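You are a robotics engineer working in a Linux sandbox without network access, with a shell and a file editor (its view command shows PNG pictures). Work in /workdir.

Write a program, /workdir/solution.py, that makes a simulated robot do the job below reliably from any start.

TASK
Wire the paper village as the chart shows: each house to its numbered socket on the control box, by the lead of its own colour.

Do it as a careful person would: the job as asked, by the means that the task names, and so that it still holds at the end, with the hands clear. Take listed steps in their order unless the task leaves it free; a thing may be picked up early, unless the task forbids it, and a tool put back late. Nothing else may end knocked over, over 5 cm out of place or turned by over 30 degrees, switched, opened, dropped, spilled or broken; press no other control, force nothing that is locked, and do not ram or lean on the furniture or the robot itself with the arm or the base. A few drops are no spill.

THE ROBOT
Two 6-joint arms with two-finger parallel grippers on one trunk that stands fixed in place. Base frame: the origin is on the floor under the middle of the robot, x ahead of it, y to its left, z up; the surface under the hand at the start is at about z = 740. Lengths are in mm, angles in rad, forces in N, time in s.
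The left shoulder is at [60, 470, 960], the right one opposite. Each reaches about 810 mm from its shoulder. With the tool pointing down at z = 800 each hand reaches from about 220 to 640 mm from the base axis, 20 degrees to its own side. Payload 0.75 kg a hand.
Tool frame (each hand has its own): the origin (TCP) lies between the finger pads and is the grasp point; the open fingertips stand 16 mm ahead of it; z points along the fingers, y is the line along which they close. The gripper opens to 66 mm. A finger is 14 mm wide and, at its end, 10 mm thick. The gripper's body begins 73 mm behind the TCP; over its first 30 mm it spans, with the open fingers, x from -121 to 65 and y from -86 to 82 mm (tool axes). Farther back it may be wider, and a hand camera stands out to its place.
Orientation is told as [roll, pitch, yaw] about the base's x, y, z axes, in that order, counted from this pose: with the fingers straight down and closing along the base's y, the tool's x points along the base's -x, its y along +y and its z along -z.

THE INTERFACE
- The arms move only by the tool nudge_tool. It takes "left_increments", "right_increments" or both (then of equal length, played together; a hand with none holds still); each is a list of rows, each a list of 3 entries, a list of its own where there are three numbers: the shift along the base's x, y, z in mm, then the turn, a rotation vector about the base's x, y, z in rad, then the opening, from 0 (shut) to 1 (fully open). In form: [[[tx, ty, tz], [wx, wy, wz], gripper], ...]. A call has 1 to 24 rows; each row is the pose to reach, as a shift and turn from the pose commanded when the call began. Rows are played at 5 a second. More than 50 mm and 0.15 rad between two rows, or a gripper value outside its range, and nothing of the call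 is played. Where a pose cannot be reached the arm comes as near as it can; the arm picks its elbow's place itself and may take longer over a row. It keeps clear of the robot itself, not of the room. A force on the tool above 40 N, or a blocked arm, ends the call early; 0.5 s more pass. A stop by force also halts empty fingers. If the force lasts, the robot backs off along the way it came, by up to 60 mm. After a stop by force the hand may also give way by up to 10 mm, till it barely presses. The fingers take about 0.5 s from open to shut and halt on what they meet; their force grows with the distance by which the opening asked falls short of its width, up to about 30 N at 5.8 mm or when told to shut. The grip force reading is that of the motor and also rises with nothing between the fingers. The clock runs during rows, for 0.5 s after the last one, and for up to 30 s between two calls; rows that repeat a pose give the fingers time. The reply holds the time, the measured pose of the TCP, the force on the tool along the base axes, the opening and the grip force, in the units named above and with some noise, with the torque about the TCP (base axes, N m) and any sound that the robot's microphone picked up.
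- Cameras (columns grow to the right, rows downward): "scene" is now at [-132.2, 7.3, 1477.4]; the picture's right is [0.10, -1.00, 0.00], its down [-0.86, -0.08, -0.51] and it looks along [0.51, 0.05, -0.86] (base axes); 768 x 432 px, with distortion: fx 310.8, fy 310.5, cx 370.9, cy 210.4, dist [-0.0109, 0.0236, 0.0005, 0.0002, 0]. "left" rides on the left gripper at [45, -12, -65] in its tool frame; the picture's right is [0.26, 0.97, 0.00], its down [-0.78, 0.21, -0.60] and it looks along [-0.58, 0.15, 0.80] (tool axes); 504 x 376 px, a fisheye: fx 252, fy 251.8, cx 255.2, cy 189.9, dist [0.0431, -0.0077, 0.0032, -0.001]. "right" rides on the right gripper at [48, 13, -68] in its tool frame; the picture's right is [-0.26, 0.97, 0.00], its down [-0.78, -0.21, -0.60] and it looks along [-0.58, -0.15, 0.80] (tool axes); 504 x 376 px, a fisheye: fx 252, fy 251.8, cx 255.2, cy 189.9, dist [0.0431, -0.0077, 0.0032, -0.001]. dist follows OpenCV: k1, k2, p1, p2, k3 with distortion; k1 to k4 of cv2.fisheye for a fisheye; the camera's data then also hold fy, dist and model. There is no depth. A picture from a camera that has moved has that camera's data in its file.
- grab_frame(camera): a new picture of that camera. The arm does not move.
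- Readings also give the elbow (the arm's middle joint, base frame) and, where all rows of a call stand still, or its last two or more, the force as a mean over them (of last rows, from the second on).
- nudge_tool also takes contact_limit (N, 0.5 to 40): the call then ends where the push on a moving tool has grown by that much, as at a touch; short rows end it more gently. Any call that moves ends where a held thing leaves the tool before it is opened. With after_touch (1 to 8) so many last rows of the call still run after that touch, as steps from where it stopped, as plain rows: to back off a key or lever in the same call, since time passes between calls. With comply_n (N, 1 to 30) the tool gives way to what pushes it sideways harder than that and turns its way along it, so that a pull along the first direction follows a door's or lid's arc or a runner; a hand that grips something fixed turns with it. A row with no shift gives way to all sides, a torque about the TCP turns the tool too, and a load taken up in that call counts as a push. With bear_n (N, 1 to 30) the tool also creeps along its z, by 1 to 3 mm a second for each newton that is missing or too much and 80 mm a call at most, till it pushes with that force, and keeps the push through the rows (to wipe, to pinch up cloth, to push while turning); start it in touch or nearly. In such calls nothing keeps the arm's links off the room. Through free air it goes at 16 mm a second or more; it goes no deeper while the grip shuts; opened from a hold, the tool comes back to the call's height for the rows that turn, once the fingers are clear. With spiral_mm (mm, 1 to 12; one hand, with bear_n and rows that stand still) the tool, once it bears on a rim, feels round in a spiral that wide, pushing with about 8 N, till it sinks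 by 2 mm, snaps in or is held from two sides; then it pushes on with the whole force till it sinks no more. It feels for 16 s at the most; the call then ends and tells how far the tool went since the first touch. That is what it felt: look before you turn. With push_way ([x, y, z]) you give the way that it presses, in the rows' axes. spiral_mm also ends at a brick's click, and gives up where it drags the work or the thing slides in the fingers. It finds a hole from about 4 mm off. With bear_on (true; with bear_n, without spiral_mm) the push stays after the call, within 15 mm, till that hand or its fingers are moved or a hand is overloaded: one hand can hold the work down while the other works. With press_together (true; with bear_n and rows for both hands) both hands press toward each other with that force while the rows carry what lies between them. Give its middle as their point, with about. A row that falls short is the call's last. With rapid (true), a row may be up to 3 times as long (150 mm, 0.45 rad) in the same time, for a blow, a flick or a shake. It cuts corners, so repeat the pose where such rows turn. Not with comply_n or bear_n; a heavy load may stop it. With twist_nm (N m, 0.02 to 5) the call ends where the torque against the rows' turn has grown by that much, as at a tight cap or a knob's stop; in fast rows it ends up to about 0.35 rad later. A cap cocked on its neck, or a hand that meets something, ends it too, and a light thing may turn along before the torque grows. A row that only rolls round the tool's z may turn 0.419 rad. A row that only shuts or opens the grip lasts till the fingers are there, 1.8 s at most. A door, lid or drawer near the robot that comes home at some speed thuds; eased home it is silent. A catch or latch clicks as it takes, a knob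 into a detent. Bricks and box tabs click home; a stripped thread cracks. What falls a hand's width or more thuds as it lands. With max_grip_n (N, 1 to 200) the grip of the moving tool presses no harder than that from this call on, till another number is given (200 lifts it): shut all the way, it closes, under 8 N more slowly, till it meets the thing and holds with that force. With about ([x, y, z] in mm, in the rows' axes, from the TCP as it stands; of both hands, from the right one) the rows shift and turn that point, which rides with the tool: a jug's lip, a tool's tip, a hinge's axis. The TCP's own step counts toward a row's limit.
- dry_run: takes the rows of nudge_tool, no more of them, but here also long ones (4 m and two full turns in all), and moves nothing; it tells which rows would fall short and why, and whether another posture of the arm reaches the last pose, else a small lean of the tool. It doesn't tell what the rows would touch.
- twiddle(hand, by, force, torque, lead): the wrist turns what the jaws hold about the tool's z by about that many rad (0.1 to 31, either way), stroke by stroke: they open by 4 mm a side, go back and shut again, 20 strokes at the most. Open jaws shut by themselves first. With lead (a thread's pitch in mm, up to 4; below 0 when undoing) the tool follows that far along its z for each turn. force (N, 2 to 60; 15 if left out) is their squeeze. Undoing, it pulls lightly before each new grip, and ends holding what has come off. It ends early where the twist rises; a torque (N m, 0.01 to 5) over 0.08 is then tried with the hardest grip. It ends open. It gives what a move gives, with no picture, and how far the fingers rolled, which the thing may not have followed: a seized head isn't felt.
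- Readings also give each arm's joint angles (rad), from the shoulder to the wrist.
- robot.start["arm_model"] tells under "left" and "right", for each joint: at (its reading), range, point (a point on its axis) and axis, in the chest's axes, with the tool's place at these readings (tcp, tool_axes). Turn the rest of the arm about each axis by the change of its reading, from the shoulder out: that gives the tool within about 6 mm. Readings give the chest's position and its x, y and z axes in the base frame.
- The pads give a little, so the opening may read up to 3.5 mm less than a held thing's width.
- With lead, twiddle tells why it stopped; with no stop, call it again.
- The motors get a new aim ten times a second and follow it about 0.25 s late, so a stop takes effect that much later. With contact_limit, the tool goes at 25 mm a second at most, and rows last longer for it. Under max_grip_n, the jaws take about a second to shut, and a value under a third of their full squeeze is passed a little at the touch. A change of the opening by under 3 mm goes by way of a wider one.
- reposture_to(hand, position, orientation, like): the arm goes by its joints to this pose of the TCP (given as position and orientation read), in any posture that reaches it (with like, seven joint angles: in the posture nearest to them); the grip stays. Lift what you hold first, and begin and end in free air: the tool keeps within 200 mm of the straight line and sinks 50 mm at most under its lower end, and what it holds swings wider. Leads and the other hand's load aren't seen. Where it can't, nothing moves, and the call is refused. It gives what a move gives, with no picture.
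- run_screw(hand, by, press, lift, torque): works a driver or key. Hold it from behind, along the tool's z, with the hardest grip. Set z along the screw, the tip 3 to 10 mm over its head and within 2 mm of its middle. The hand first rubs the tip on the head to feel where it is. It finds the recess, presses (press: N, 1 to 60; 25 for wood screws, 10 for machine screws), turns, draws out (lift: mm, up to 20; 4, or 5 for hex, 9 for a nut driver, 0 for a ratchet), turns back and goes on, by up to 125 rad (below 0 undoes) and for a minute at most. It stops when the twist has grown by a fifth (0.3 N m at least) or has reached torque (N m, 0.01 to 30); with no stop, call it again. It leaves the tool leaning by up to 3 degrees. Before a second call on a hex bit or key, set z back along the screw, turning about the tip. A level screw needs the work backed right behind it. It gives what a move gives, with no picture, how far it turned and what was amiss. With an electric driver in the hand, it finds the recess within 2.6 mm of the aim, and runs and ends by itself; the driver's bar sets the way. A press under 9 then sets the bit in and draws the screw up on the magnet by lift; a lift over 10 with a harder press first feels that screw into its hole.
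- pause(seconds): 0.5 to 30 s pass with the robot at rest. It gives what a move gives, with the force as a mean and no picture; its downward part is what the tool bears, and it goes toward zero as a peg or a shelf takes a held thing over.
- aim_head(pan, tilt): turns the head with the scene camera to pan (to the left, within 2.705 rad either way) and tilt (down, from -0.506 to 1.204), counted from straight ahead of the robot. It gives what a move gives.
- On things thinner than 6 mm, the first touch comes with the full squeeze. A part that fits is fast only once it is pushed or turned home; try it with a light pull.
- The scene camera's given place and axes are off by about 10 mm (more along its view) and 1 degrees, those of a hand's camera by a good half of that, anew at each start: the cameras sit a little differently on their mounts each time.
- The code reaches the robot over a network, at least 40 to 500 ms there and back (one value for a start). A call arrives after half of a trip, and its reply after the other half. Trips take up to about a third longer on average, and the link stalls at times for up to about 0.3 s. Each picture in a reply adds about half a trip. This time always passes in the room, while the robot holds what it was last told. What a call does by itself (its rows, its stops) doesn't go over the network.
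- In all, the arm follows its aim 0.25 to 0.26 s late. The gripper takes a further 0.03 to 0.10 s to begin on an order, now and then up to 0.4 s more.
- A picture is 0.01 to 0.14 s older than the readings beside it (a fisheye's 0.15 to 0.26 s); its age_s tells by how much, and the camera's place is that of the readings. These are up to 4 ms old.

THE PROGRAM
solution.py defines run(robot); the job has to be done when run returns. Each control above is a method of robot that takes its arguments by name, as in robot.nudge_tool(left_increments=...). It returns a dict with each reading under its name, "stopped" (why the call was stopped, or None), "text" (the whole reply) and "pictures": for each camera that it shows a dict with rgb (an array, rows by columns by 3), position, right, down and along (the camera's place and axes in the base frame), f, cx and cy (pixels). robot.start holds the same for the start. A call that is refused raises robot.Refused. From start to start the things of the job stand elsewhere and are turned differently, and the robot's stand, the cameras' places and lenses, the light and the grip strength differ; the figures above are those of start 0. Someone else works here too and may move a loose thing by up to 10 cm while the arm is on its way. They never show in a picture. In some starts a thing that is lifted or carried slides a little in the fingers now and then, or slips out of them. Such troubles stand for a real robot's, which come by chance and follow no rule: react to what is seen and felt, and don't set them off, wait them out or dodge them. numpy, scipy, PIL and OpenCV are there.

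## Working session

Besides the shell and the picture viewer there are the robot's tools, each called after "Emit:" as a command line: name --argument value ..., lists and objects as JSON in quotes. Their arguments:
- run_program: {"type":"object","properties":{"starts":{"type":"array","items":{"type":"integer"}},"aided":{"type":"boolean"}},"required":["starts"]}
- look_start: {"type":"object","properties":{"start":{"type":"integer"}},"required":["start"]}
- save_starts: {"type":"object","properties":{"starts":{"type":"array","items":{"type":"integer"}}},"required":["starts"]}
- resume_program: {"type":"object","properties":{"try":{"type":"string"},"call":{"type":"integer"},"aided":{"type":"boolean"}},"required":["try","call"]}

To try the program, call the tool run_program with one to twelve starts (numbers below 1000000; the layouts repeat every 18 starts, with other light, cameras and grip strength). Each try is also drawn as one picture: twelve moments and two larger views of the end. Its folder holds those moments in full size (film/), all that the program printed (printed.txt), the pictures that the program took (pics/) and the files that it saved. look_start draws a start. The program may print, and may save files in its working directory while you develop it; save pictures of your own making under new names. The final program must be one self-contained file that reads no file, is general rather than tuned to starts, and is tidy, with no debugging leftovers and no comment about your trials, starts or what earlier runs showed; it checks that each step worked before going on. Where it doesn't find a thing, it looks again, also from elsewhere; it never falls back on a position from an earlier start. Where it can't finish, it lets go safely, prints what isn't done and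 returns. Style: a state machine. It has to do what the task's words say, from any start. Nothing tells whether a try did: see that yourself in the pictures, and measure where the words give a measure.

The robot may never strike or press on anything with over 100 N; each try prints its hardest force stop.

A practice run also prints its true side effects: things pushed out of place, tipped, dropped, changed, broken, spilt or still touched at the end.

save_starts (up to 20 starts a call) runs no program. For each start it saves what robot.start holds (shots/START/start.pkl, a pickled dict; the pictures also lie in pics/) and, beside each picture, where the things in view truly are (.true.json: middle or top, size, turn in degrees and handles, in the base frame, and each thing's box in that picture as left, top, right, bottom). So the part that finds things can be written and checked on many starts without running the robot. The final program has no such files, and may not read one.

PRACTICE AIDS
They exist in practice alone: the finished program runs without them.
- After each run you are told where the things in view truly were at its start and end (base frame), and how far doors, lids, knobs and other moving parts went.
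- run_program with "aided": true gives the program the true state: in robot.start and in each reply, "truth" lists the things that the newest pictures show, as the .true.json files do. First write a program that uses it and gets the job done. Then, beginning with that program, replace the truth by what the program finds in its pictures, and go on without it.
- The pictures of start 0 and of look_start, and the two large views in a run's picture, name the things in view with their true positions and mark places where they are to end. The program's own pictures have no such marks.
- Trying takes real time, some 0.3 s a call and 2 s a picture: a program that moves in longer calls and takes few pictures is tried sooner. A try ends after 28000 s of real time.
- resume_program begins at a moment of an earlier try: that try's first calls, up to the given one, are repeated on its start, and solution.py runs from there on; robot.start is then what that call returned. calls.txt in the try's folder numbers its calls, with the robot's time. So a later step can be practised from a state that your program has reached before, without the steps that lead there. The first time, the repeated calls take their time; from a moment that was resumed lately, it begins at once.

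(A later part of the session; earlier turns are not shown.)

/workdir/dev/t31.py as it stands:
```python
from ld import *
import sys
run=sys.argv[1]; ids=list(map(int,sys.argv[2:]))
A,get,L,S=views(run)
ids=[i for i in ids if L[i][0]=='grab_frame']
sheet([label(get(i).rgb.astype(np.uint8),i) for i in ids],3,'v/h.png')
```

View /workdir/dev/v/h.png

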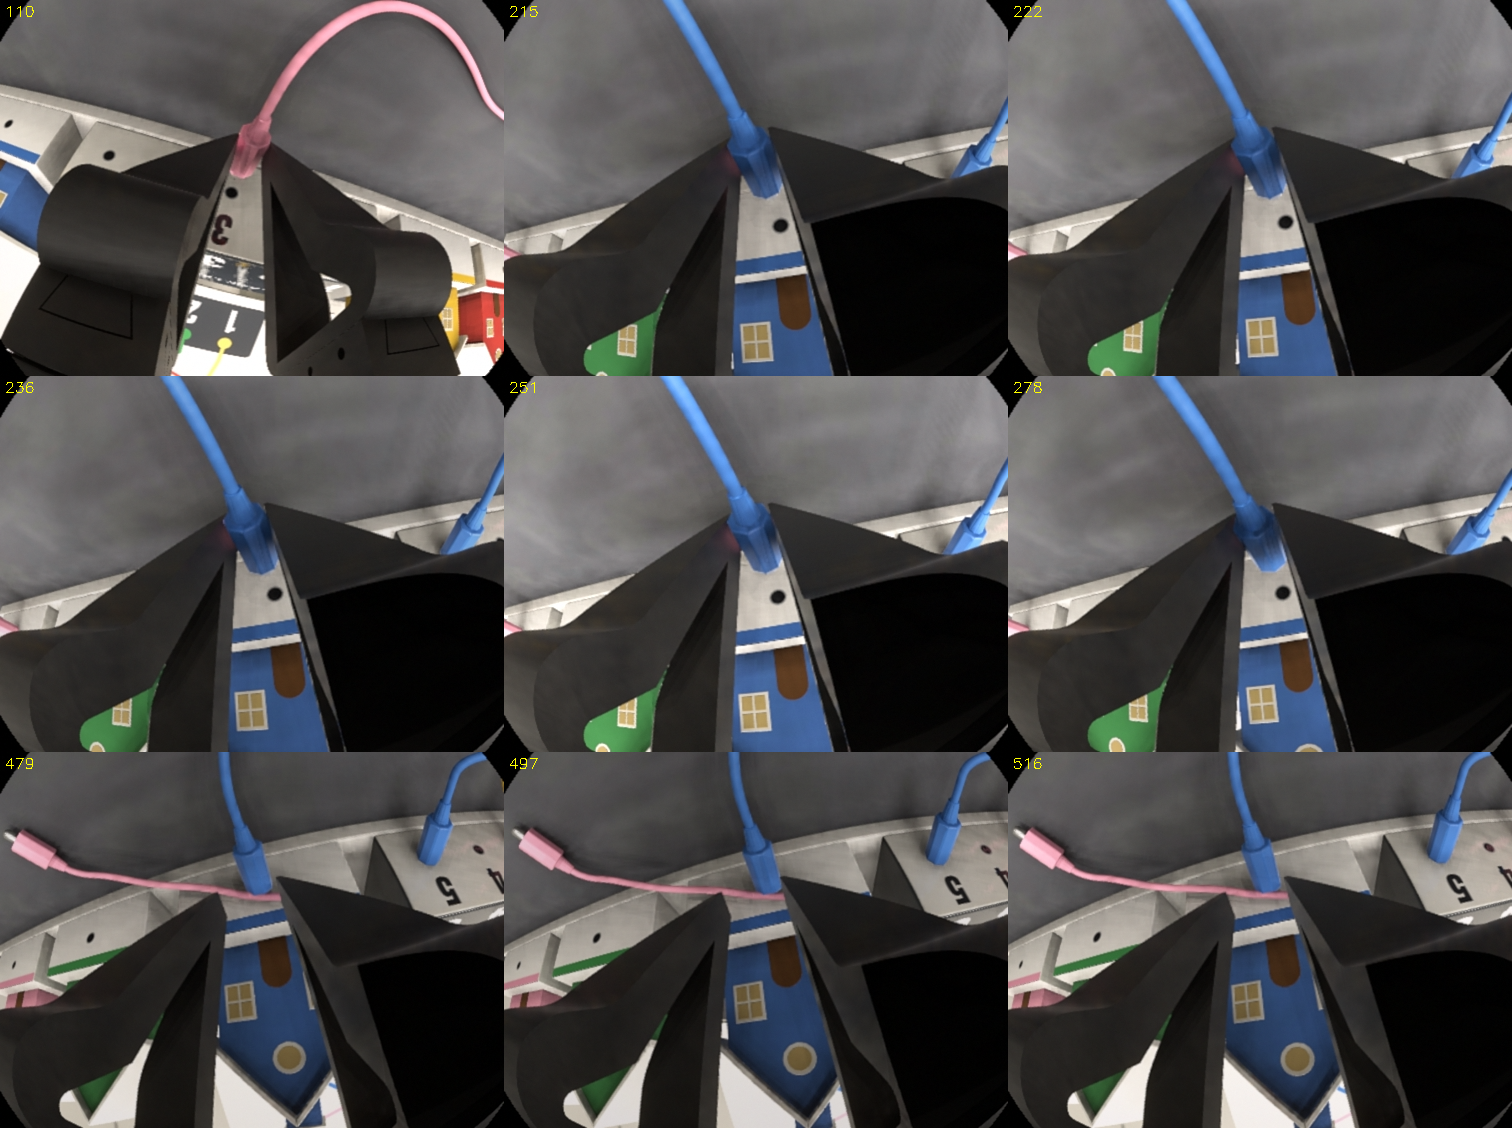

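```bash
cd /workdir/runs; grep -E "== (approach|tug|lay_down|push_home|recover|finish)|!!|pop" 024_start36/trace.txt | grep -v houses: | cut -c1-140; echo; grep -E "== (approach|tug|lay_down|push_home|recover|finish)|!!|pop" 024_start39/trace.txt | grep -v houses: | cut -c1-140
```

```text
30 t68 == tug right blue [422.8 -91.3 746.5] yaw 271 -> [259.3 -91.3] stance [20.  0.] cost 11.8 cpu 39
36 t88 !! blue lead: cable not gripped
50 t121 == tug right blue [436.7 -54.8 746.5] yaw 95 -> [259.3 -54.8] stance [  5. -10.] cost 14.1 cpu 63
56 t143 !! blue lead: cable not gripped
69 t172 == tug right blue [421.9 -79.9 746.5] yaw 271 -> [258.7 -79.9] stance [5. 0.] cost 17.7 cpu 84
90 t225 == approach right red hole 5 [ 335.7 -418.1  746.5] yaw -100 L0.66 stance [25.  0.] cost 43.0 cpu 101
112 t267 == approach left red hole 0 [401.3  69.4 746.5] yaw 94 L0.60 stance [20. -5.] cost 26.5 cpu 104
123 t291 !! FAULT mid red
127 t296 == approach left red hole 0 [380.8 124.2 746.5] yaw 94 L0.67 stance [20.  0.] cost 30.0 cpu 107
134 t312 !! red lead: plug not gripped
140 t323 == approach left red hole 0 [376.6 127.1 746.5] yaw 94 L0.65 stance [25.  0.] cost 29.7 cpu 109
170 t384 == tug left pink [404.9 208.5 746.5] yaw 54 -> [263.2 148.5] stance [20.  0.] cost 4.1 cpu 129
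190 t434 == approach left pink hole 4 [401.2 228.6 746.5] yaw -4 L0.59 stance [25.  0.] cost 34.8 cpu 147
198 t450 == lay_down  cpu 148
214 t484 == approach right blue hole 7 [ 388.9 -201.6  746.5] yaw -79 L0.63 stance [25.  0.] cost 21.6 cpu 164
238 t530 == approach left blue hole 6 [399.2 140.  746.5] yaw -6 L0.63 stance [25.  0.] cost 15.1 cpu 169
268 t583 == approach left pink hole 4 [374.3 290.1 746.5] yaw 59 L0.67 stance [25.  0.] cost 39.2 cpu 181
295 t628 == approach right pink hole 9 [ 305.2 -143.4  746.5] yaw -83 L0.55 stance [25.  0.] cost 19.1 cpu 185
306 t652 !! FAULT top pink
319 t670 == approach left pink hole 9 [444.    6.1 746.5] yaw -12 L0.49 stance [ 25. -15.] cost 66.2 cpu 191
320 t675 !! hindered: stopped in row 15 (right hand): the force on the tool passed its limit at 44 N (the readings are from after the stop);
320 t675 == recover  cpu 192
343 t705 == approach right pink hole 9 [341.7 -39.1 746.5] yaw -47 L0.48 stance [25.  0.] cost 41.5 cpu 199
346 t714 !! pink lead: no plug where it can be picked up
358 t732 == approach right pink hole 9 [340.6 -38.6 746.5] yaw -46 L0.47 stance [25.  0.] cost 41.6 cpu 205
361 t741 !! pink lead: no plug where it can be picked up
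394 t788 == tug left pink [359.5 146.  746.5] yaw 73 -> [383.2 206. ] stance [5. 0.] cost 17.6 cpu 220
414 t826 == approach left pink hole 9 [439.6   6.2 746.5] yaw -19 L0.47 stance [ 30. -10.] cost 64.6 cpu 226
415 t832 !! hindered: stopped in row 16 (right hand): the force on the tool passed its limit at 46 N (the readings are from after the stop);
415 t832 == recover  cpu 226
438 t860 == tug left pink [324.2  -6.7 746.5] yaw 314 -> [343.5 -66.7] stance [5. 0.] cost 2.2 cpu 233
479 t923 == tug left pink [306.7 -32.  746.5] yaw 314 -> [263.5  28. ] stance [5. 0.] cost 1.4 cpu 246
520 t984 == approach left pink hole 9 [437.5   6.4 746.5] yaw -14 L0.46 stance [ 30. -10.] cost 64.6 cpu 257
521 t990 !! hindered: stopped in row 16 (right hand): the force on the tool passed its limit at 45 N (the readings are from after the stop);
521 t990 == recover  cpu 257
544 t1019 == approach right pink hole 9 [456.2 -93.4 746.5] yaw -4 L0.47 stance [35. 15.] cost 40.8 cpu 263
547 t1026 !! pink lead: no plug where it can be picked up
559 t1043 == approach right pink hole 9 [456.7 -93.  746.5] yaw -6 L0.51 stance [35. 15.] cost 40.8 cpu 267
562 t1051 !! pink lead: no plug where it can be picked up
574 t1069 == approach left pink hole 9 [438.4   6.9 746.5] yaw -14 L0.47 stance [ 30. -10.] cost 64.6 cpu 273
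575 t1074 !! hindered: stopped in row 16 (right hand): the force on the tool passed its limit at 44 N (the readings are from after the stop)
575 t1074 == recover  cpu 273
598 t1105 == approach left pink hole 9 [437.8   6.3 746.5] yaw -14 L0.46 stance [ 35. -10.] cost 65.3 cpu 282
599 t1111 !! hindered: stopped in row 15 (right hand): the force on the tool passed its limit at 46 N (the readings are from after the stop)
599 t1111 == recover  cpu 282
622 t1141 == approach left pink hole 9 [437.2   6.2 746.5] yaw -15 L0.46 stance [ 35. -10.] cost 65.3 cpu 289
623 t1147 !! hindered: stopped in row 16 (right hand): the force on the tool passed its limit at 45 N (the readings are from after the stop)
623 t1147 == recover  cpu 289
646 t1177 == tug left pink [348.1 -41.6 792.5] yaw 352 -> [343.5 -41.6] stance [5. 0.] cost 40.2 cpu 298
689 t1242 == approach left pink hole 9 [437.6   6.6 746.5] yaw -14 L0.47 stance [ 30. -10.] cost 64.6 cpu 313
690 t1247 !! hindered: stopped in row 16 (right hand): the force on the tool passed its limit at 45 N (the readings are from after the stop)
690 t1247 == recover  cpu 313
713 t1278 == tug left pink [282.6  21.9 746.5] yaw 24 -> [383.5  81.9] stance [5. 0.] cost 1.6 cpu 323
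754 t1341 == tug left pink [313.   21.8 746.5] yaw 292 -> [263.6  81.8] stance [5. 0.] cost 19.1 cpu 336
774 t1377 == tug left pink [286.6  17.9 746.5] yaw 307 -> [263.6 137.9] stance [5. 0.] cost 14.1 cpu 343
794 t1413 == tug left pink [298.7  -6.5 746.5] yaw 304 -> [343.5  53.5] stance [5. 0.] cost 1.8 cpu 349
806 t1437 == approach right pink hole 9 [357.8  18.7 746.5] yaw -47 L0.55 stance [20.  5.] cost 28.7 cpu 352
837 t1493 == approach left yellow hole 1 [289.4 339.3 746.5] yaw 85 L0.77 stance [25.  0.] cost 32.1 cpu 362
888 t1571 == approach left yellow hole 2 [ 368.3 -120.9  746.5] yaw -73 L0.47 stance [25.  0.] cost 32.8 cpu 374
891 t1580 !! yellow lead: no plug where it can be picked up
903 t1599 == approach left yellow hole 2 [ 368.5 -121.8  746.5] yaw -73 L0.46 stance [25.  0.] cost 32.8 cpu 379
906 t1608 !! yellow lead: no plug where it can be picked up
939 t1651 == tug right yellow [361.1 -94.7 746.5] yaw 282 -> [302.5 -94.7] stance [5. 0.] cost 19.3 cpu 389
949 t1676    r 23 [ 342.1 -265.3 1030.    15.   -11.    -0. ] e [ 0.2  4.3  5.6 -0.4 -2.1  0.3] F [-0.8 -0.1 -2.5] w 23.5 heard: pop
951 t1676 == approach right yellow hole 2 [ 392.  -136.2  746.5] yaw -15 L0.63 stance [25.  0.] cost 34.6 cpu 391
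962 t1697    r 18 [444.5 124.6 810.    0.   24.5   0. ] e [-51.  -48.3  37.8  -0.4  -0.4  -0.1] F [-2.1 -2.7  1.5] w 11.5 right hand out of 
963 t1699 !! FAULT face yellow
985 t1731 == tug left yellow [289.9  -6.  746.5] yaw 314 -> [262.5 174. ] stance [5. 0.] cost 7.2 cpu 404
1005 t1770 == tug left blue [396.3  24.4 746.5] yaw 280 -> [382.4  24.4] stance [5. 0.] cost 18.5 cpu 414
1027 t1811 !! cut [0, 1, 5, 6, 9]
1027 t1811 !! rounds 49 t 1810.6 cpu 423

30 t76 == tug left blue [430.9   9.5 746.5] yaw 276 -> [262.1   9.5] stance [5. 0.] cost 9.9 cpu 39
41 t110 == approach right blue hole 7 [ 410.9 -231.1  746.5] yaw -42 L0.56 stance [25.  0.] cost 23.9 cpu 46
61 t155 == approach left blue hole 6 [404.6 176.6 746.5] yaw 35 L0.58 stance [30.  0.] cost 34.5 cpu 51
82 t198 == approach right red hole 5 [ 296.5 -211.   746.5] yaw -100 L0.66 stance [25.  0.] cost 40.0 cpu 57
104 t246 == approach left red hole 0 [396.8 280.2 746.5] yaw 90 L0.69 stance [ 25. -10.] cost 23.3 cpu 61
127 t293 == approach left yellow hole 1 [329.  265.1 746.5] yaw 94 L0.73 stance [25.  0.] cost 35.4 cpu 66
148 t340 == approach right yellow hole 2 [ 357.4 -226.4  746.5] yaw -90 L0.62 stance [25.  0.] cost 23.7 cpu 70
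161 t370 !! FAULT face yellow
174 t392 == tug right yellow [369.9 -75.7 762.5] yaw -150 -> [262.5 -15.7] stance [5. 0.] cost 9.5 cpu 77
189 t433 == approach left yellow hole 2 [389.8   5.5 746.5] yaw -12 L0.59 stance [25.  0.] cost 25.3 cpu 80
210 t473 == approach left pink hole 4 [274.4 239.5 746.5] yaw 99 L0.61 stance [25.  0.] cost 32.0 cpu 84
231 t517 == approach right pink hole 9 [ 315.9 -268.1  746.5] yaw -94 L0.56 stance [25.  0.] cost 12.8 cpu 88
242 t546 !! FAULT top pink
264 t579 == push_home left pink hole 4 gap 1.2 cpu 95
272 t600 !! push ended early: stopped in row 7 (left hand): the arm was blocked; the commanded pose is now the measured one
287 t622 == tug right pink [317.8 -70.7 746.5] yaw 348 -> [342.6 -70.7] stance [5. 0.] cost 1.1 cpu 100
328 t692 == approach right pink hole 9 [434.  -58.5 746.5] yaw 20 L0.46 stance [25.  0.] cost 38.5 cpu 110
331 t701 !! pink lead: no plug where it can be picked up
364 t754 == tug right pink [268.4 -29.5 746.5] yaw 101 -> [342.6  30.5] stance [5. 0.] cost 1.6 cpu 122
406 t834 == tug left pink [293.5 -39.5 746.5] yaw 292 -> [342.5  20.5] stance [5. 0.] cost 1.5 cpu 135
447 t909 == tug left pink [288.6 -13.8 746.5] yaw 102 -> [302.8 106.2] stance [5. 0.] cost 2.6 cpu 147
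493 t993 == tug right pink [291.1  75.6 746.5] yaw 100 -> [302.8  75.6] stance [5. 0.] cost 2.4 cpu 159
535 t1070 == tug left pink [293.4  79.2 746.5] yaw -142 -> [342.8 139.2] stance [5. 0.] cost 10.5 cpu 170
578 t1150 == tug left pink [306.  106.4 746.5] yaw 53 -> [382.8 166.4] stance [5. 0.] cost 11.5 cpu 182
619 t1226 == tug left pink [379.5 127.7 746.5] yaw 297 -> [342.8   7.7] stance [5. 0.] cost 2.1 cpu 195
660 t1302 == tug right pink [374.5 -70.6 746.5] yaw 167 -> [342.7 -10.6] stance [5. 0.] cost 2.7 cpu 208
703 t1386 == tug left pink [342.   41.4 746.5] yaw 296 -> [382.7 -18.6] stance [5. 0.] cost 13.9 cpu 222
744 t1460 == tug right pink [378.9 -78.9 746.5] yaw 165 -> [302.7 -18.9] stance [5. 0.] cost 13.5 cpu 233
775 t1522 == push_home left pink hole 4 gap 1.8 cpu 241
782 t1542 !! push ended early: stopped in row 7 (left hand): the arm was blocked; the commanded pose is now the measured one
797 t1565 == tug right pink [372.3 -67.9 780.5] yaw 177 -> [ 382.7 -127.9] stance [5. 0.] cost 5.1 cpu 247
815 t1608 == approach right pink hole 9 [ 454.6 -117.4  746.5] yaw 1 L0.63 stance [ 35. -15.] cost 38.9 cpu 250
818 t1617 !! pink lead: no plug where it can be picked up
824 t1628 == approach right pink hole 9 [ 455.  -117.2  746.5] yaw 1 L0.65 stance [ 35. -15.] cost 38.9 cpu 252
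827 t1637 !! pink lead: no plug where it can be picked up
839 t1658 == tug right pink [ 339.3 -111.6  746.5] yaw 326 -> [262.7 -51.6] stance [5. 0.] cost 1.8 cpu 258
860 t1699 == tug right pink [ 300.8 -106.8  746.5] yaw 8 -> [ 302.7 -166.8] stance [5. 0.] cost 1.0 cpu 263
872 t1723 == approach right pink hole 9 [ 366.  -165.6  746.5] yaw 1 L0.58 stance [25.  0.] cost 15.6 cpu 265
892 t1762 == approach left green hole 3 [230.1 247.1 746.5] yaw 94 L0.64 stance [15. 15.] cost 40.4 cpu 269
911 t1803 !! cut [0, 1, 2, 3, 4, 5, 6, 7, 9]
911 t1803 !! rounds 43 t 1802.7 cpu 271
```

```bash
cd /workdir/runs; awk '$1>=30 && $1<=37 || $1>=50 && $1<=57|| $1>=69 && $1<=77 || $1>=319 && $1<=322' 024_start36/trace.txt | cut -c1-220; cd ../dev; python t31.py 024_start36 22 23 31 32 33 51 52 53 70 71 72
```

```text
30 t68 == tug right blue [422.8 -91.3 746.5] yaw 271 -> [259.3 -91.3] stance [20.  0.] cost 11.8 cpu 39
30 t68    plugs r(415,93,0|89 0.71) r(338,-420,0|-101 0.67) y(283,230,0|99 0.75) y(378,-289,0|-83 0.68) y(357,-227,0|-73 0.49) g(220,256,0|90 0.68) g(230,-273,0|-89 0.54) b(435,179,0|91 0.65) b(426,-347,0|-92 0.59) p(415
31 t76    l 7 [ 337.3  173.7 1030.   -15.   -11.     0. ] e [-0.5 -1.1  1.7  0.3 -0.6 -0.6] F [ 5.  -5.6  1.6] w 66.1
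32 t82    r 24 [422.7 -88.3 792.1 -89.3  20.    0. ] e [-1.  -4.5 -2.7  0.4  2.8  0. ] F [ -7.8 -10.1   0.8] w 24.5
34 t86    r 4 [422.7 -88.3 758.1 -89.3  20.    0. ] e [-1.7 -1.2 -0.7  0.1 -0.1 -0. ] F [-0.1  0.   1.2] w 24.5
35 t87    r 4 [422.7 -88.3 744.6 -89.3  20.    0. ] e [ 0.9  0.2  7.4 -0.1 -0.2  0.5] F [-9.9 -9.9  9.9] w 23.8
36 t88    r 2 [422.7 -88.3 744.6 -89.3  20.    0. ] e [ 6.6  0.1  7.5 -0.5 -0.5  1.2] F [-6.7 -8.2  9.2] w 0.2
36 t88 !! blue lead: cable not gripped
37 t90    r 2 [422.7 -88.3 744.6 -89.3  20.    0. ] e [ 2.6  2.1  7.2 -0.2 -0.3  0.8] F [-7.2 -8.   9.6] w 23.6
37 t90 == look_over_table  cpu 41
50 t121 == tug right blue [436.7 -54.8 746.5] yaw 95 -> [259.3 -54.8] stance [  5. -10.] cost 14.1 cpu 63
50 t121    plugs r(416,93,0|87 0.73) r(338,-420,0|-101 0.67) y(283,230,0|99 0.76) y(378,-288,0|-83 0.68) g(220,255,0|89 0.68) g(230,-274,0|-90 0.56) b(436,180,0|87 0.66) b(427,-346,0|-90 0.60) p(414,330,0|82 0.68) p(321,
51 t130    l 8 [ 337.3  205.2 1030.   -15.   -11.     0. ] e [ 1.4 -0.9  3.1  0.3 -0.1 -0.6] F [ 4.6 -5.3  1.8] w 66.1
52 t136    r 24 [428.8 -58.5 792.8  94.7   5.  -10. ] e [-1.7 -4.1 -3.4  0.4  0.2  2.4] F [-5.3 -5.1  1.5] w 24.2
54 t140    r 4 [427.  -57.  758.8  94.7   5.  -10. ] e [-1.8 -0.3 -2.4  0.2 -0.1  0.2] F [-5.2 -4.6  1.6] w 24.2
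55 t142    r 4 [429.4 -56.9 745.3  94.7   5.  -10. ] e [-1.7  0.9  5.2 -0.2  0.3 -0.1] F [-10.2  -9.5  11.4] w 24.6
56 t143    r 2 [429.4 -56.9 745.3  94.7   5.  -10. ] e [-1.1  2.6  4.4 -0.1  0.3 -0.6] F [-6.6 -6.4  8.2] w 0.0
56 t143 !! blue lead: cable not gripped
57 t144    r 2 [429.4 -56.9 745.3  94.7   5.  -10. ] e [ 5.6  2.7  6.9 -0.5  0.8 -1.4] F [-2.2 -2.8  6.5] w 23.8
57 t144 == look_over_table  cpu 65
69 t172 == tug right blue [421.9 -79.9 746.5] yaw 271 -> [258.7 -79.9] stance [5. 0.] cost 17.7 cpu 84
69 t172    plugs r(417,96,0|88 0.71) r(333,-419,0|-101 0.65) y(284,232,0|98 0.78) y(374,-286,0|-82 0.65) g(221,257,0|89 0.68) g(226,-273,0|-90 0.56) b(440,180,0|86 0.65) b(423,-346,0|-92 0.60) b(414,-49,0|92 0.45) p(416,
70 t181    l 7 [ 337.2  180.1 1030.   -15.   -11.     0. ] e [ 1.7 -0.6  3.2  0.1 -0.4 -0.4] F [ 5.2 -5.7  1.8] w 66.1
71 t186    r 22 [421.9 -76.9 790.6 -88.8   5.    0. ] e [-2.1 -3.8 -3.5  0.1  2.5 -0.4] F [-7.8 -6.1  1.1] w 23.8
73 t190    r 4 [423.8 -80.2 756.6 -88.8   5.    0. ] e [-1.1 -1.9 -1.5  0.2  0.   0.3] F [-0.2  1.1  1.5] w 23.8
74 t191    r 4 [423.8 -80.2 743.1 -88.8   5.    0. ] e [-0.4 -0.6  4.  -0.  -0.   0.1] F [-7.8 -9.2  8.4] w 24.7
75 t193    r 2 [423.8 -80.2 743.1 -88.8   5.    0. ] e [-3.8  0.5  3.6  0.1  0.1 -0.4] F [-9.2 -8.3  8.3] w 2.3
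76 t197    r 18 [258.7 -76.9 773.6 -88.8   5.    0. ] e [ 2.3 -1.5  4.4  0.3 -0.   0.8] F [0.5 0.6 2.8] w 2.3
77 t198    r 2 [258.7 -76.9 773.6 -88.8   5.    0. ] e [ 2.6 -2.1  3.  -0.1  0.1  0.9] F [-0.1 -0.2  1.9] w 24.4
77 t198 == look_over_table  cpu 87
319 t670 == approach left pink hole 9 [444.    6.1 746.5] yaw -12 L0.49 stance [ 25. -15.] cost 66.2 cpu 191
319 t670    plugs p(444,6,0|-12 0.49) p(341,-38,0|-47 0.47) p(318,-12,0|128 0.48)
320 t675    r 16 [ 352.2 -564.  1025.2   16.9  -10.9    4.7] e [0. 0. 0. 0. 0. 0.] F [2.7 0.5 1.7] w 24.7 stopped in row 15 (right hand): the force on the tool passed its limit at 44 N (the readings are from after the st
320 t675 !! hindered: stopped in row 15 (right hand): the force on the tool passed its limit at 44 N (the readings are from after the stop); the commanded pose is now the measured one
320 t675 == recover  cpu 192
321 t676    l 2 [373.3  95.2 940.   -0.   -8.    0. ] e [-1.9  1.1 -5.6 -0.4 -0.2  0.4] F [ 0.5 -0.3  0.1] w 23.6
322 t678    l 4 [376.5  96.1 969.   -0.4  -8.2   0.4] e [ 1.3 -0.1  3.2  0.6  0.1 -0.5] F [-5.   5.2 -2.5] w 23.6
322 t678 == inspect  cpu 192
```

View /workdir/dev/v/h.png

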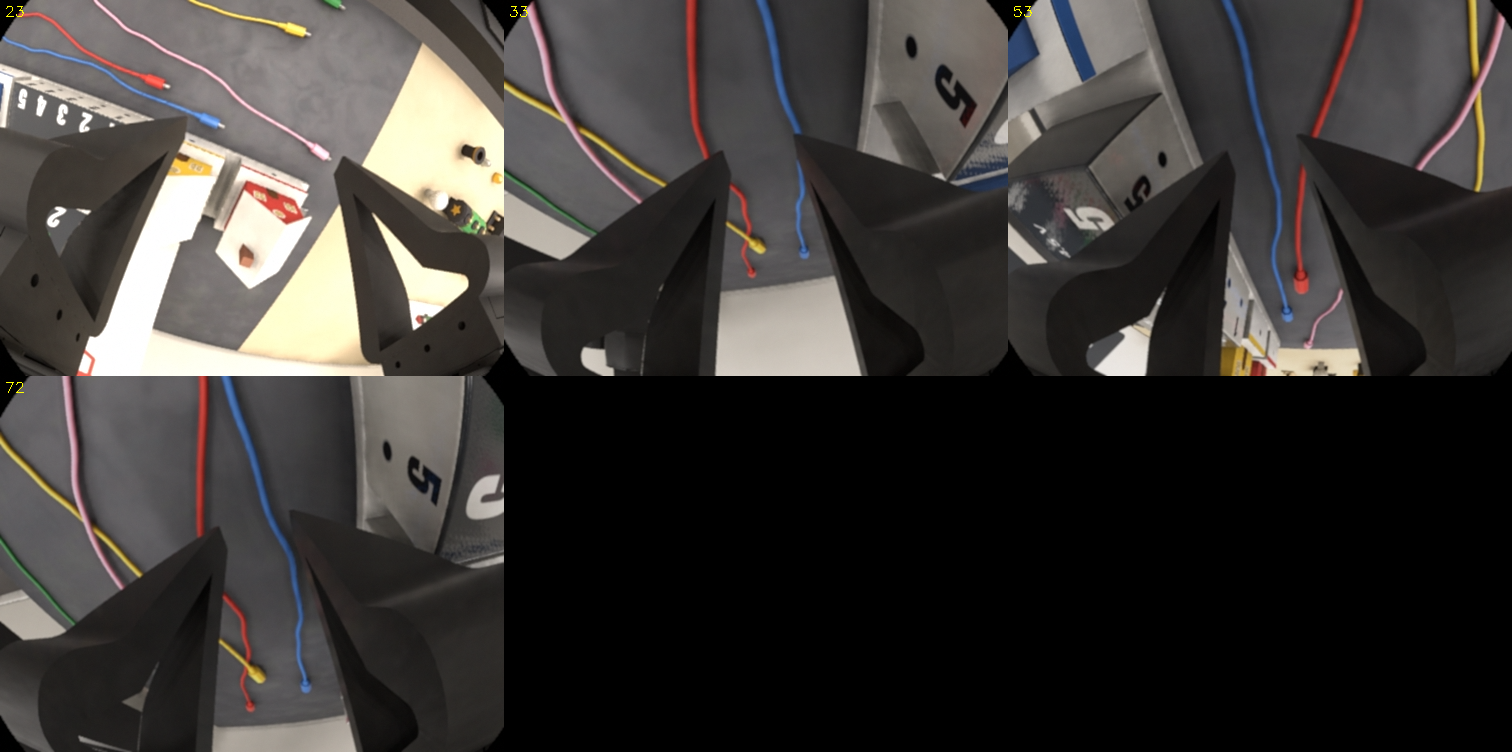

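```bash
cd /workdir/runs; python - <<'E'
import glob,re
import numpy as np
rows=[]
for f in sorted(glob.glob('0[12]*/trace.txt')):
    for l in open(f):
        m=re.match(r'\d+ t\d+\s+([lr]) \d+ \[([^\]]*)\] e \[([^\]]*)\] F \[([^\]]*)\](.*)',l)
        if not m: continue
        try: a,e,F=[np.array(m.group(i).split(),float) for i in (2,3,4)]
        except: continue
        if len(a)==6 and a[2]>1000 and abs(a[1])>400: rows.append((a[1],f[:11],m.group(1),a[:3],e[:3],F,m.group(5)[:60]))
rows.sort(key=lambda r:r[0])
np.set_printoptions(precision=0,suppress=True)
for r in rows[:26]+rows[-8:]: print(*r[1:])
print(len(rows))
E
```

```text
024_start36 r [ 351. -564. 1025.] [0. 0. 0.] [ 2. -1.  2.]  w 24.7 stopped in row 15 (right hand): the force on the too
024_start36 r [ 350. -564. 1026.] [0. 0. 0.] [-1.  1.  1.]  w 24.7 stopped in row 16 (right hand): the force on the too
024_start36 r [ 352. -564. 1025.] [0. 0. 0.] [ 4. -1.  1.]  w 24.7 stopped in row 16 (right hand): the force on the too
024_start36 r [ 351. -564. 1024.] [0. 0. 0.] [ 2. -0.  2.]  w 24.7 stopped in row 16 (right hand): the force on the too
024_start36 r [ 351. -564. 1026.] [0. 0. 0.] [-30.  46.  -6.]  w 24.7 stopped in row 16 (right hand): the force on the too
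024_start36 r [ 352. -564. 1025.] [0. 0. 0.] [3. 0. 2.]  w 24.7 stopped in row 15 (right hand): the force on the too
024_start36 r [ 351. -563. 1025.] [0. 0. 0.] [-0.  0.  1.]  w 24.7 stopped in row 16 (right hand): the force on the too
019_start26 l [ 346.  403. 1030.] [-2. -0.  7.] [ 5. -1.  2.]  w 66.0
022_start62 l [ 341.  404. 1030.] [-1. -2.  7.] [ 5. -2.  2.]  w 66.3
018_start26 l [ 343.  405. 1030.] [ 0. -1.  5.] [ 5. -1.  1.]  w 66.0
019_start30 l [ 341.  440. 1030.] [ 2. -0.  9.] [ 4. -1.  2.]  w 66.2
019_start41 l [ 392.  483. 1030.] [-1. -0.  5.] [ 1. -0. -3.]  w 20.4
024_start36 r [ 351. -564. 1026.] [0. 0. 0.] [-30.  46.  -6.]  w 24.7 stopped in row 16 (right hand): the force on the too
024_start36 r [ 352. -564. 1025.] [0. 0. 0.] [3. 0. 2.]  w 24.7 stopped in row 15 (right hand): the force on the too
024_start36 r [ 351. -563. 1025.] [0. 0. 0.] [-0.  0.  1.]  w 24.7 stopped in row 16 (right hand): the force on the too
019_start26 l [ 346.  403. 1030.] [-2. -0.  7.] [ 5. -1.  2.]  w 66.0
022_start62 l [ 341.  404. 1030.] [-1. -2.  7.] [ 5. -2.  2.]  w 66.3
018_start26 l [ 343.  405. 1030.] [ 0. -1.  5.] [ 5. -1.  1.]  w 66.0
019_start30 l [ 341.  440. 1030.] [ 2. -0.  9.] [ 4. -1.  2.]  w 66.2
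019_start41 l [ 392.  483. 1030.] [-1. -0.  5.] [ 1. -0. -3.]  w 20.4
12
```

```bash
cd /workdir/dev; cat parts/p1*.py parts/p2*.py
```

```text
"""Wire the paper village: each house to the socket that the chart shows, by the lead of its own colour.

The hand cameras find the row of holes, and the arms' errors are fitted to it. The chart and the houses' colours tell
which lead goes where. Then plug after plug is found on the table, picked up, measured in the fingers, pushed home
and looked at in its seat. Lengths are in mm, angles in rad and forces in N.
"""
import re
from collections import Counter
from functools import cached_property
from itertools import combinations, product

import cv2
import numpy as np
from scipy import ndimage
from scipy.optimize import least_squares, linear_sum_assignment
from scipy.sparse.csgraph import dijkstra
from scipy.spatial.distance import cdist
from scipy.spatial.transform import Rotation

SIDES = ("left", "right")
AHEAD, LEFT, UP = np.eye(3)
FINGERS_DOWN = np.diag([-1.0, 1.0, -1.0])
JOINTS = [0, 1, 3, 4, 5, 6]
GRASP = np.array([0.0, 0.0, 11.0])


# ---------------------------------------------------------------- geometry

def unit(v):
    return v / np.linalg.norm(v, axis=-1, keepdims=True)


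def turn(vector):
    return Rotation.from_rotvec(vector).as_matrix()


def turn_about(axis, angles):
    angles, cross = np.asarray(angles)[..., None, None], np.cross(np.eye(3), axis)
    return np.eye(3) + np.sin(angles) * cross + (1 - np.cos(angles)) * (cross @ cross)


def apply(matrix, vector):
    return (matrix @ vector[..., None])[..., 0]


def transposed(matrix):
    return np.swapaxes(matrix, -1, -2)


def wrap(angle):
    return (angle + np.pi) % (2 * np.pi) - np.pi


def angle_about(axis, a, b):
    return np.arctan2(np.cross(a, b) @ axis, (a * b).sum(-1) - (a @ axis) * (b @ axis))


def heading(yaw):
    return np.stack([np.cos(yaw), np.sin(yaw), np.zeros_like(yaw)], -1)


def frame_of(pose):
    """TCP and tool axes of a pose.

    A pose is [x, y, z, yaw, lean, roll]: the point between the fingertips that a plug's axis runs through, the
    heading of that axis, the lean of the fingers toward the pin, and their roll about the axis.
    """
    pose = np.asarray(pose, float)
    axes = turn_about(UP, pose[..., 3]) @ turn_about(AHEAD, pose[..., 5]) @ turn_about(LEFT, -pose[..., 4])
    axes = axes @ FINGERS_DOWN
    return pose[..., :3] - axes @ GRASP, axes


def pose_of(tcp, axes):
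    yaw, roll, pitch = Rotation.from_matrix(axes @ FINGERS_DOWN).as_euler("ZXY")
    return np.r_[tcp + axes @ GRASP, yaw, -pitch, roll]


def shifted(pose, shift):
    return pose + np.r_[shift, 0.0, 0.0, 0.0]


class Chain:
    """Kinematics of one arm, for one posture or for many at once."""

    def __init__(self, model, chest):
        self.at = np.array(model["at"])[JOINTS]
        self.range = np.array(model["range"])[JOINTS]
        self.points = np.array(model["point"])[JOINTS] + chest
        self.axes = unit(np.array(model["axis"])[JOINTS])
        self.tcp = np.array(model["tcp"]) + chest
        self.tool = Rotation.from_matrix(np.array(model["tool_axes"]).T).as_matrix()

    def forward(self, joints):
        rotation, shift = np.eye(3), np.zeros(3)
        for j, (point, axis) in enumerate(zip(self.points, self.axes)):
            step = turn_about(axis, joints[..., j] - self.at[j])
            shift = shift + apply(rotation, point - step @ point)
            rotation = rotation @ step
        return rotation @ self.tcp + shift, rotation @ self.tool

    def inverse(self, tcp, tool):
        """Joint angles with the elbow up and the wrist unflipped, and the reach left over in mm."""
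        axis = self.axes
        shoulder, elbow, wrist = self.points[[1, 2, 4]]
        upper, fore = elbow - shoulder, wrist - elbow
        whole = tool @ self.tool.T
        goal = tcp + whole @ (wrist - self.tcp) - shoulder
        span, a, b = np.linalg.norm(goal, axis=-1), np.linalg.norm(upper), np.linalg.norm(fore)
        bend = angle_about(axis[2], upper, fore)
        d0 = angle_about(axis[0], upper + fore, goal)
        d2 = np.sign(bend) * np.arccos(np.clip((span**2 - a * a - b * b) / (2 * a * b), -1, 1)) - bend
        d1 = angle_about(axis[1], upper + turn_about(axis[2], d2) @ fore, apply(turn_about(axis[0], -d0), goal))
        rest = transposed(turn_about(axis[0], d0) @ turn_about(axis[1], d1) @ turn_about(axis[2], d2)) @ whole
        kink = angle_about(axis[4], axis[3], axis[5])
        d4 = np.sign(kink) * np.arccos(np.clip(rest @ axis[5] @ axis[3], -1, 1)) - kink
        d3 = angle_about(axis[3], turn_about(axis[4], d4) @ axis[5], rest @ axis[5])
        rest = transposed(turn_about(axis[3], d3) @ turn_about(axis[4], d4)) @ rest
        d5 = angle_about(axis[5], axis[4], rest @ axis[4])
        return wrap(self.at + np.stack([d0, d1, d2, d3, d4, d5], -1)), a + b - span


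class Lens:
    """A fisheye camera's mapping between rays and pixels."""

    def __init__(self, picture):
        self.focal = np.array([picture["f"], picture["fy"]])
        self.centre = np.array([picture["cx"], picture["cy"]])
        self.series = np.r_[picture["dist"][3::-1], 1.0]

    def pixels(self, rays):
        radius = np.hypot(rays[..., 0], rays[..., 1]) + 1e-9
        angle = np.arctan2(radius, rays[..., 2])
        scale = angle * np.polyval(self.series, np.minimum(angle, 1.3) ** 2) / radius
        return rays[..., :2] * scale[..., None] * self.focal + self.centre

    def rays(self, pixels):
        plane = (np.asarray(pixels, float) - self.centre) / self.focal
        angle = radius = np.linalg.norm(plane, axis=-1, keepdims=True) + 1e-9
        for _ in range(6):
            angle = radius / np.polyval(self.series, angle**2)
        return np.concatenate([plane / radius * np.sin(angle), np.cos(angle)], -1)


# ---------------------------------------------------------------- the arms

JOINT_PLAY = np.array([4.8, 12.5, 7.0, 2.0, 2.5, 4.5]) / 1000
JOINT_STIFFNESS = np.array([65.0, 300.0, 230.0, 55.0, 110.0, 15.0]) * 1000
SAG = 9.0
FULL_OPENING = 66.0


def picture_frame(picture):
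    axes = np.array([picture["right"], picture["down"], picture["along"]], float).T
    return np.array(picture["position"], float), Rotation.from_matrix(axes).as_matrix()


def route(poses, step):
    """Poses along straight lines through the given ones, a row apart."""
    path = []
    for a, b in zip(poses, poses[1:]):
        count = int(np.ceil(max(np.linalg.norm((b - a)[:3]) / step, np.abs(b - a)[3:].sum() / 0.11, 1)))
        path.extend(np.linspace(a, b, count + 1)[1:])


class Arm:
    """One arm: its readings, and the corrections that lead from them to the true hand and camera."""

    def __init__(self, side, start):
        self.side = side
        self.sign = 1.0 if side == "left" else -1.0
        self.chain = Chain(start["arm_model"][side], np.array(start["chest position"]))
        self.lens = Lens(start["pictures"][side])
        self.errors = np.zeros(12)
        self.fingers = None
        self.sightings = []
        self.white = np.ones(3)
        self.lag = np.zeros(6)
        self.windup = np.zeros(6)
        self.opening = FULL_OPENING
        self.read(start)
        tcp, tool = self.chain.forward(self.joints)
        place, axes = picture_frame(start["pictures"][side])
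        self.mount_place, self.mount_axes = (place - tcp) @ tool, tool.T @ axes
        self.aim = self.pose()
        self.bearing = np.zeros(3)

    def forget_corrections(self):
        self.errors = np.zeros(12)
        self.white = np.ones(3)
        self.aim = self.pose()

    def read(self, reply):
        tool = Rotation.from_euler("xyz", reply[self.side + "_orientation"]).as_matrix() @ FINGERS_DOWN
        self.joints = self.chain.inverse(np.array(reply[self.side + "_position"]), tool)[0]
        self.width = reply[self.side + "_gripper_width"]
        self.load = reply[self.side + "_wrist_force"][2]

    def joints_of_picture(self, picture):
        place, axes = picture_frame(picture)
        tool = axes @ self.mount_axes.T
        return self.chain.inverse(place - tool @ self.mount_place, tool)[0]

    def mount(self, errors):
        """The camera's place and axes in the tool frame. Errors are six joint offsets, a shift and a turn."""
        return self.mount_place + errors[6:9], turn(errors[9:12]) @ self.mount_axes

    def camera(self, joints, errors):
        tcp, tool = self.chain.forward(joints + errors[:6])
        place, axes = self.mount(errors)
        return tcp + tool @ place, tool @ axes

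    def unwound(self, pose):
        """The pose with the heading that lies within the travel of the last joint."""
        joints = self.solve(pose)[0]
        near = self.sign * (joints[5] - joints[0])
        return np.r_[pose[:3], near + wrap(pose[3] - near), pose[4:]]

    def frame(self):
        return self.chain.forward(self.joints + self.errors[:6])

    def pose(self):
        return self.unwound(pose_of(*self.frame()))

    def solve(self, poses):
        """Joint readings for true poses, and the reach left over."""
        joints, spare = self.chain.inverse(*frame_of(poses))
        return joints - self.errors[:6], spare

    def reaches(self, poses):
        joints, spare = self.solve(poses)
        within = (joints > self.chain.range[:, 0] + 0.06) & (joints < self.chain.range[:, 1] - 0.06)
        return within.all(-1) & (joints[..., 4] > 0.25) & (spare > 12)

    def origin(self):
        """The pose from which the next motion counts.

        It is the true one, less the part of the miss that is mere tremor, and the aim along the way that it bears.
        """
        pose = self.pose()
        miss = (self.aim - pose)[:3]
        tremor = np.clip(0.35 * miss, -1.5, 1.5)
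        return shifted(pose, tremor + (miss - tremor) @ self.bearing * self.bearing)

    def note_stop(self):
        """A stop makes the measured pose the commanded one, from which the arm would sag."""
        self.lag = self.solve(shifted(self.pose(), -SAG * UP))[0] - self.joints
        self.windup = np.zeros(6)
        self.aim = self.pose()

    def within_a_row(self, start, goal):
        """The joint angles as near to the goal as one row may lead from the start."""
        tcp, tool = self.chain.forward(np.array([start, goal]))
        turned = Rotation.from_matrix(tool[1] @ tool[0].T).magnitude()
        return start + (goal - start) / max(1, np.linalg.norm(tcp[1] - tcp[0]) / 48, turned / 0.145)

    def rows(self, path, bearing, forces):
        """Rows along the path. Each joint is led by its play, and by its give under the force along the bearing."""
        before = self.solve(self.origin())[0]
        commands = [before + self.lag + self.windup]
        for joints, force in zip(self.solve(path)[0], np.broadcast_to(forces, len(path))):
            levers = (self.chain.forward(joints + 1e-4 * np.eye(6))[0] - self.chain.forward(joints)[0]) / 1e-4
            self.windup = levers @ bearing * force / JOINT_STIFFNESS
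            self.lag = np.clip(self.lag + 6 * (joints - before), -JOINT_PLAY, JOINT_PLAY)
            commands.append(self.within_a_row(commands[-1], joints + self.lag + self.windup))
            before = joints
        self.aim, self.bearing = path[-1], bearing
        tcp, tool = self.chain.forward(np.array(commands))
        turns = Rotation.from_matrix(tool[1:] @ tool[0].T).as_rotvec()
        return [[(p - tcp[0]).tolist(), w.tolist(), self.opening / FULL_OPENING] for p, w in zip(tcp[1:], turns)]
```

```bash
cd /workdir/runs; awk '$1>=213 && $1<=226 || $1>=249 && $1<=257 || $1>=276 && $1<=283' 024_start44/trace.txt | cut -c1-170; grep -A1 "== read_chart" 024_start44/trace.txt | cut -c1-400
```

```text
213 t444    r 7 [ 422.9 -198.9  794.6    0.2   19.8    0. ] e [ 0.2 -2.8 -2.3  0.   0.  -0.5] F [-3.2 -3.8  1.6] w 11.7
213 t444 == insert  cpu 115
214 t445    r 3 [ 430.9 -198.9  771.6    0.2   19.8    0. ] e [-0.8 -0.2 -1.3  0.1  0.1 -0. ] F [-4.6 -3.1  1.9] w 11.7
215 t445    hold [ 2.1  0.3 -0.8  0.4] lean 20 L0.75 holes [7] (458,-112,774|90) (430,-200,770|90)
216 t447    r 3 [ 437.8 -198.9  774.8    0.2   20.2    0. ] e [ 0.1 -0.1 -0.1 -0.3 -0.2  0.1] F [-4.7 -3.8  1.6] w 11.7
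217 t448    r 2 [ 443.8 -198.9  774.8    0.2   20.2    0. ] e [-1.4  0.   0.2  0.3  0.1 -0.3] F [-4.9 -2.4  1.7] w 11.7
218 t450    r 6 [ 450.3 -198.9  774.8    0.2   20.2    0. ] e [-1.2 -0.  -0.4 -0.1 -0.2  0. ] F [-14.6  -6.    2.5] w 11.7
218 t450    press 3 gap 7.7 (0, 0)
219 t452    r 10 [ 448.4 -197.   775.1   -0.9   19.7    0.3] e [0. 0. 0. 0. 0. 0.] F [-5.2 -3.   4.7] w 11.7 stopped in row 5 (right hand): the force on the tool passed i
219 t452 !! push ended early: stopped in row 5 (right hand): the force on the tool passed its limit at 40 N (the readings are from after the stop); the commanded pose is 
219 t452    press 12.0 gap 8.5 (0, 0)
220 t453    r 4 [ 424.8 -199.   774.8    0.2   20.2    0. ] e [ 1.1 -2.6  8.9  0.5  0.1 -0.2] F [ 4.5  3.2 -4.3] w 11.7
221 t455    r 2 [ 430.8 -199.   771.8    0.2   20.2    0. ] e [-1.4 -0.6  0.1  0.4  0.1 -0.1] F [-4.7 -2.8  1.9] w 11.7
222 t455    hold [ 1.6  0.4 -0.5  0. ] lean 20 L0.77 holes [7] (458,-112,774|90) (429,-201,771|90)
223 t457    r 3 [ 438.3 -199.   774.5    0.2   20.2    0. ] e [ 0.   0.2 -0.2 -0.1  0.2 -0.2] F [-4.8 -3.6  0.7] w 11.7
224 t458    r 2 [ 444.3 -199.   774.5    0.2   20.2    0. ] e [ 0.3  0.1 -0.4 -0.1 -0.6  0. ] F [-4.1 -3.   1.4] w 11.7
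225 t460    r 6 [ 450.8 -199.   774.5    0.2   20.2    0. ] e [-2.6 -0.1 -0.6 -0.4 -0.3  0. ] F [-18.5  -7.    4.7] w 11.7
225 t460    press 3 gap 9.1 (0, 0)
226 t462    r 10 [ 448.2 -197.9  774.2   -0.7   20.     0.3] e [0. 0. 0. 0. 0. 0.] F [-5.3 -2.3  3.4] w 11.7 stopped in row 6 (right hand): the force on the tool passed i
226 t462 !! push ended early: stopped in row 6 (right hand): the force on the tool passed its limit at 40 N (the readings are from after the stop); the commanded pose is 
226 t462    press 12.0 gap 9.1 (0, 0)
249 t497    r 5 [ 424.5 -198.7  775.4    0.2   20.6    0. ] e [ 0.5  0.8  8.3  0.3 -0.2 -0.2] F [ 5.6  3.4 -3.6] w 11.7
250 t498    r 2 [ 430.5 -198.6  772.4    0.2   20.6    0. ] e [-0.6  0.4 -0.   0.3 -0.1  0.2] F [-3.2 -3.4  2.6] w 11.7
251 t498    hold [ 2.4  0.  -1.2  0.4] lean 21 L0.79 holes [7] (458,-112,774|90) (429,-199,772|88)
252 t500    r 3 [ 437.6 -198.7  777.8    0.2   21.1    0. ] e [-0.6 -1.4 -0.5 -0.3 -0.1 -0.5] F [-3.5 -3.  -0.4] w 11.7
253 t501    r 2 [ 443.6 -198.6  777.8    0.2   21.1    0. ] e [-0.2  0.7 -0.3 -0.2  0.5  0.5] F [-4.5 -3.3  1.2] w 11.7
254 t503    r 6 [ 450.1 -198.6  777.8    0.2   21.1    0. ] e [-0.1 -0.4 -2.2  0.2 -0.5 -0.3] F [-7.  -2.1  0.1] w 11.7
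254 t503    press 3 gap 6.6 (0, 2.5)
255 t506    r 10 [ 456.6 -198.6  777.8    0.2   21.1    0. ] e [-3.6 -0.2 -2.4 -0.1 -0.2 -0.1] F [-13.9  -4.6   3.2] w 11.7
255 t506    press 12.0 gap 3.6 (0, 2.5)
256 t509    r 10 [ 456.6 -198.6  777.8    0.2   21.1    0. ] e [-2.6 -0.6 -2.3  0.2  0.   0.1] F [-11.4  -2.9  -1. ] w 11.7
256 t509    press 20.0 gap 2.6 (0, 2.5)
257 t511    r 6 [ 424.6 -198.7  775.2    0.2   21.1    0. ] e [ 1.  -0.4  6.3 -0.1  0.4  0.4] F [ 4.   4.5 -3.6] w 11.7
257 t511 !! blue lead: plug didn't go in
257 t511 == lay_down  cpu 120
276 t543    r 5 [ 422.1 -198.7  794.9    0.2   25.4    0. ] e [-0.8 -2.8 -0.8  0.2 -0.4 -0.3] F [-3.9 -3.   1.3] w 11.6
276 t543 == insert  cpu 125
277 t545    r 4 [ 430.1 -198.6  771.9    0.2   25.4    0. ] e [-0.5  0.6 -0.5  0.2  0.   0.2] F [-4.2 -2.9  2.7] w 11.6
278 t545    hold [ 3.6  0.3 -0.8  1.1] lean 27 L0.74 holes [5, 7] (458,-112,774|90) (430,-199,770|88)
279 t547    r 2 [ 436.5 -199.   774.8    0.2   26.5    0. ] e [-0.3  0.4 -0.7 -0.4  0.1 -0. ] F [-3.7 -3.4  1.6] w 11.6
280 t548    r 2 [ 442.5 -198.9  774.8    0.2   26.5    0. ] e [-0.6  1.   0.3  0.2  0.  -0.1] F [-4.2 -2.7  2.2] w 11.6
281 t550    r 6 [ 449.  -198.9  774.8    0.2   26.5    0. ] e [ 0.  -0.  -0.1  0.1  0.2 -0. ] F [-6.3 -2.2  2.1] w 11.6
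281 t550    press 3 gap 6.5 (0, 0)
282 t552    r 10 [ 455.5 -198.9  774.8    0.2   26.5    0. ] e [ 1.4 -0.1  0.  -0.3 -0.3  0.3] F [-3.5 -1.9  0.3] w 11.6 heard: snap
282 t552    press 12.0 gap -1.4 (0, 0)
282 t552 == let_go  cpu 126
283 t554    r 2 [ 455.5 -198.9  774.8    0.2   26.5    0. ] e [ 2.9 -1.5  0.5 -0.3 -0.1  0.2] F [-2.3 -0.9  1. ] w 19.8
18 t30 == read_chart  cpu 12
18 t30 [470.9 -38.1 740.    0.1] [(22, array([ 0.3,  0. ,  0.2, -1.8, -0.3,  0.7,  1. ,  0. , -6.4, -0.7, -0.3, -0.6])), (18, array([ 1.7,  0.4, -0.4, -3.6, -0.5, -4.7, -8.2, -0.2,  9.3,  0.7, -0.2,  0.3]))]
```

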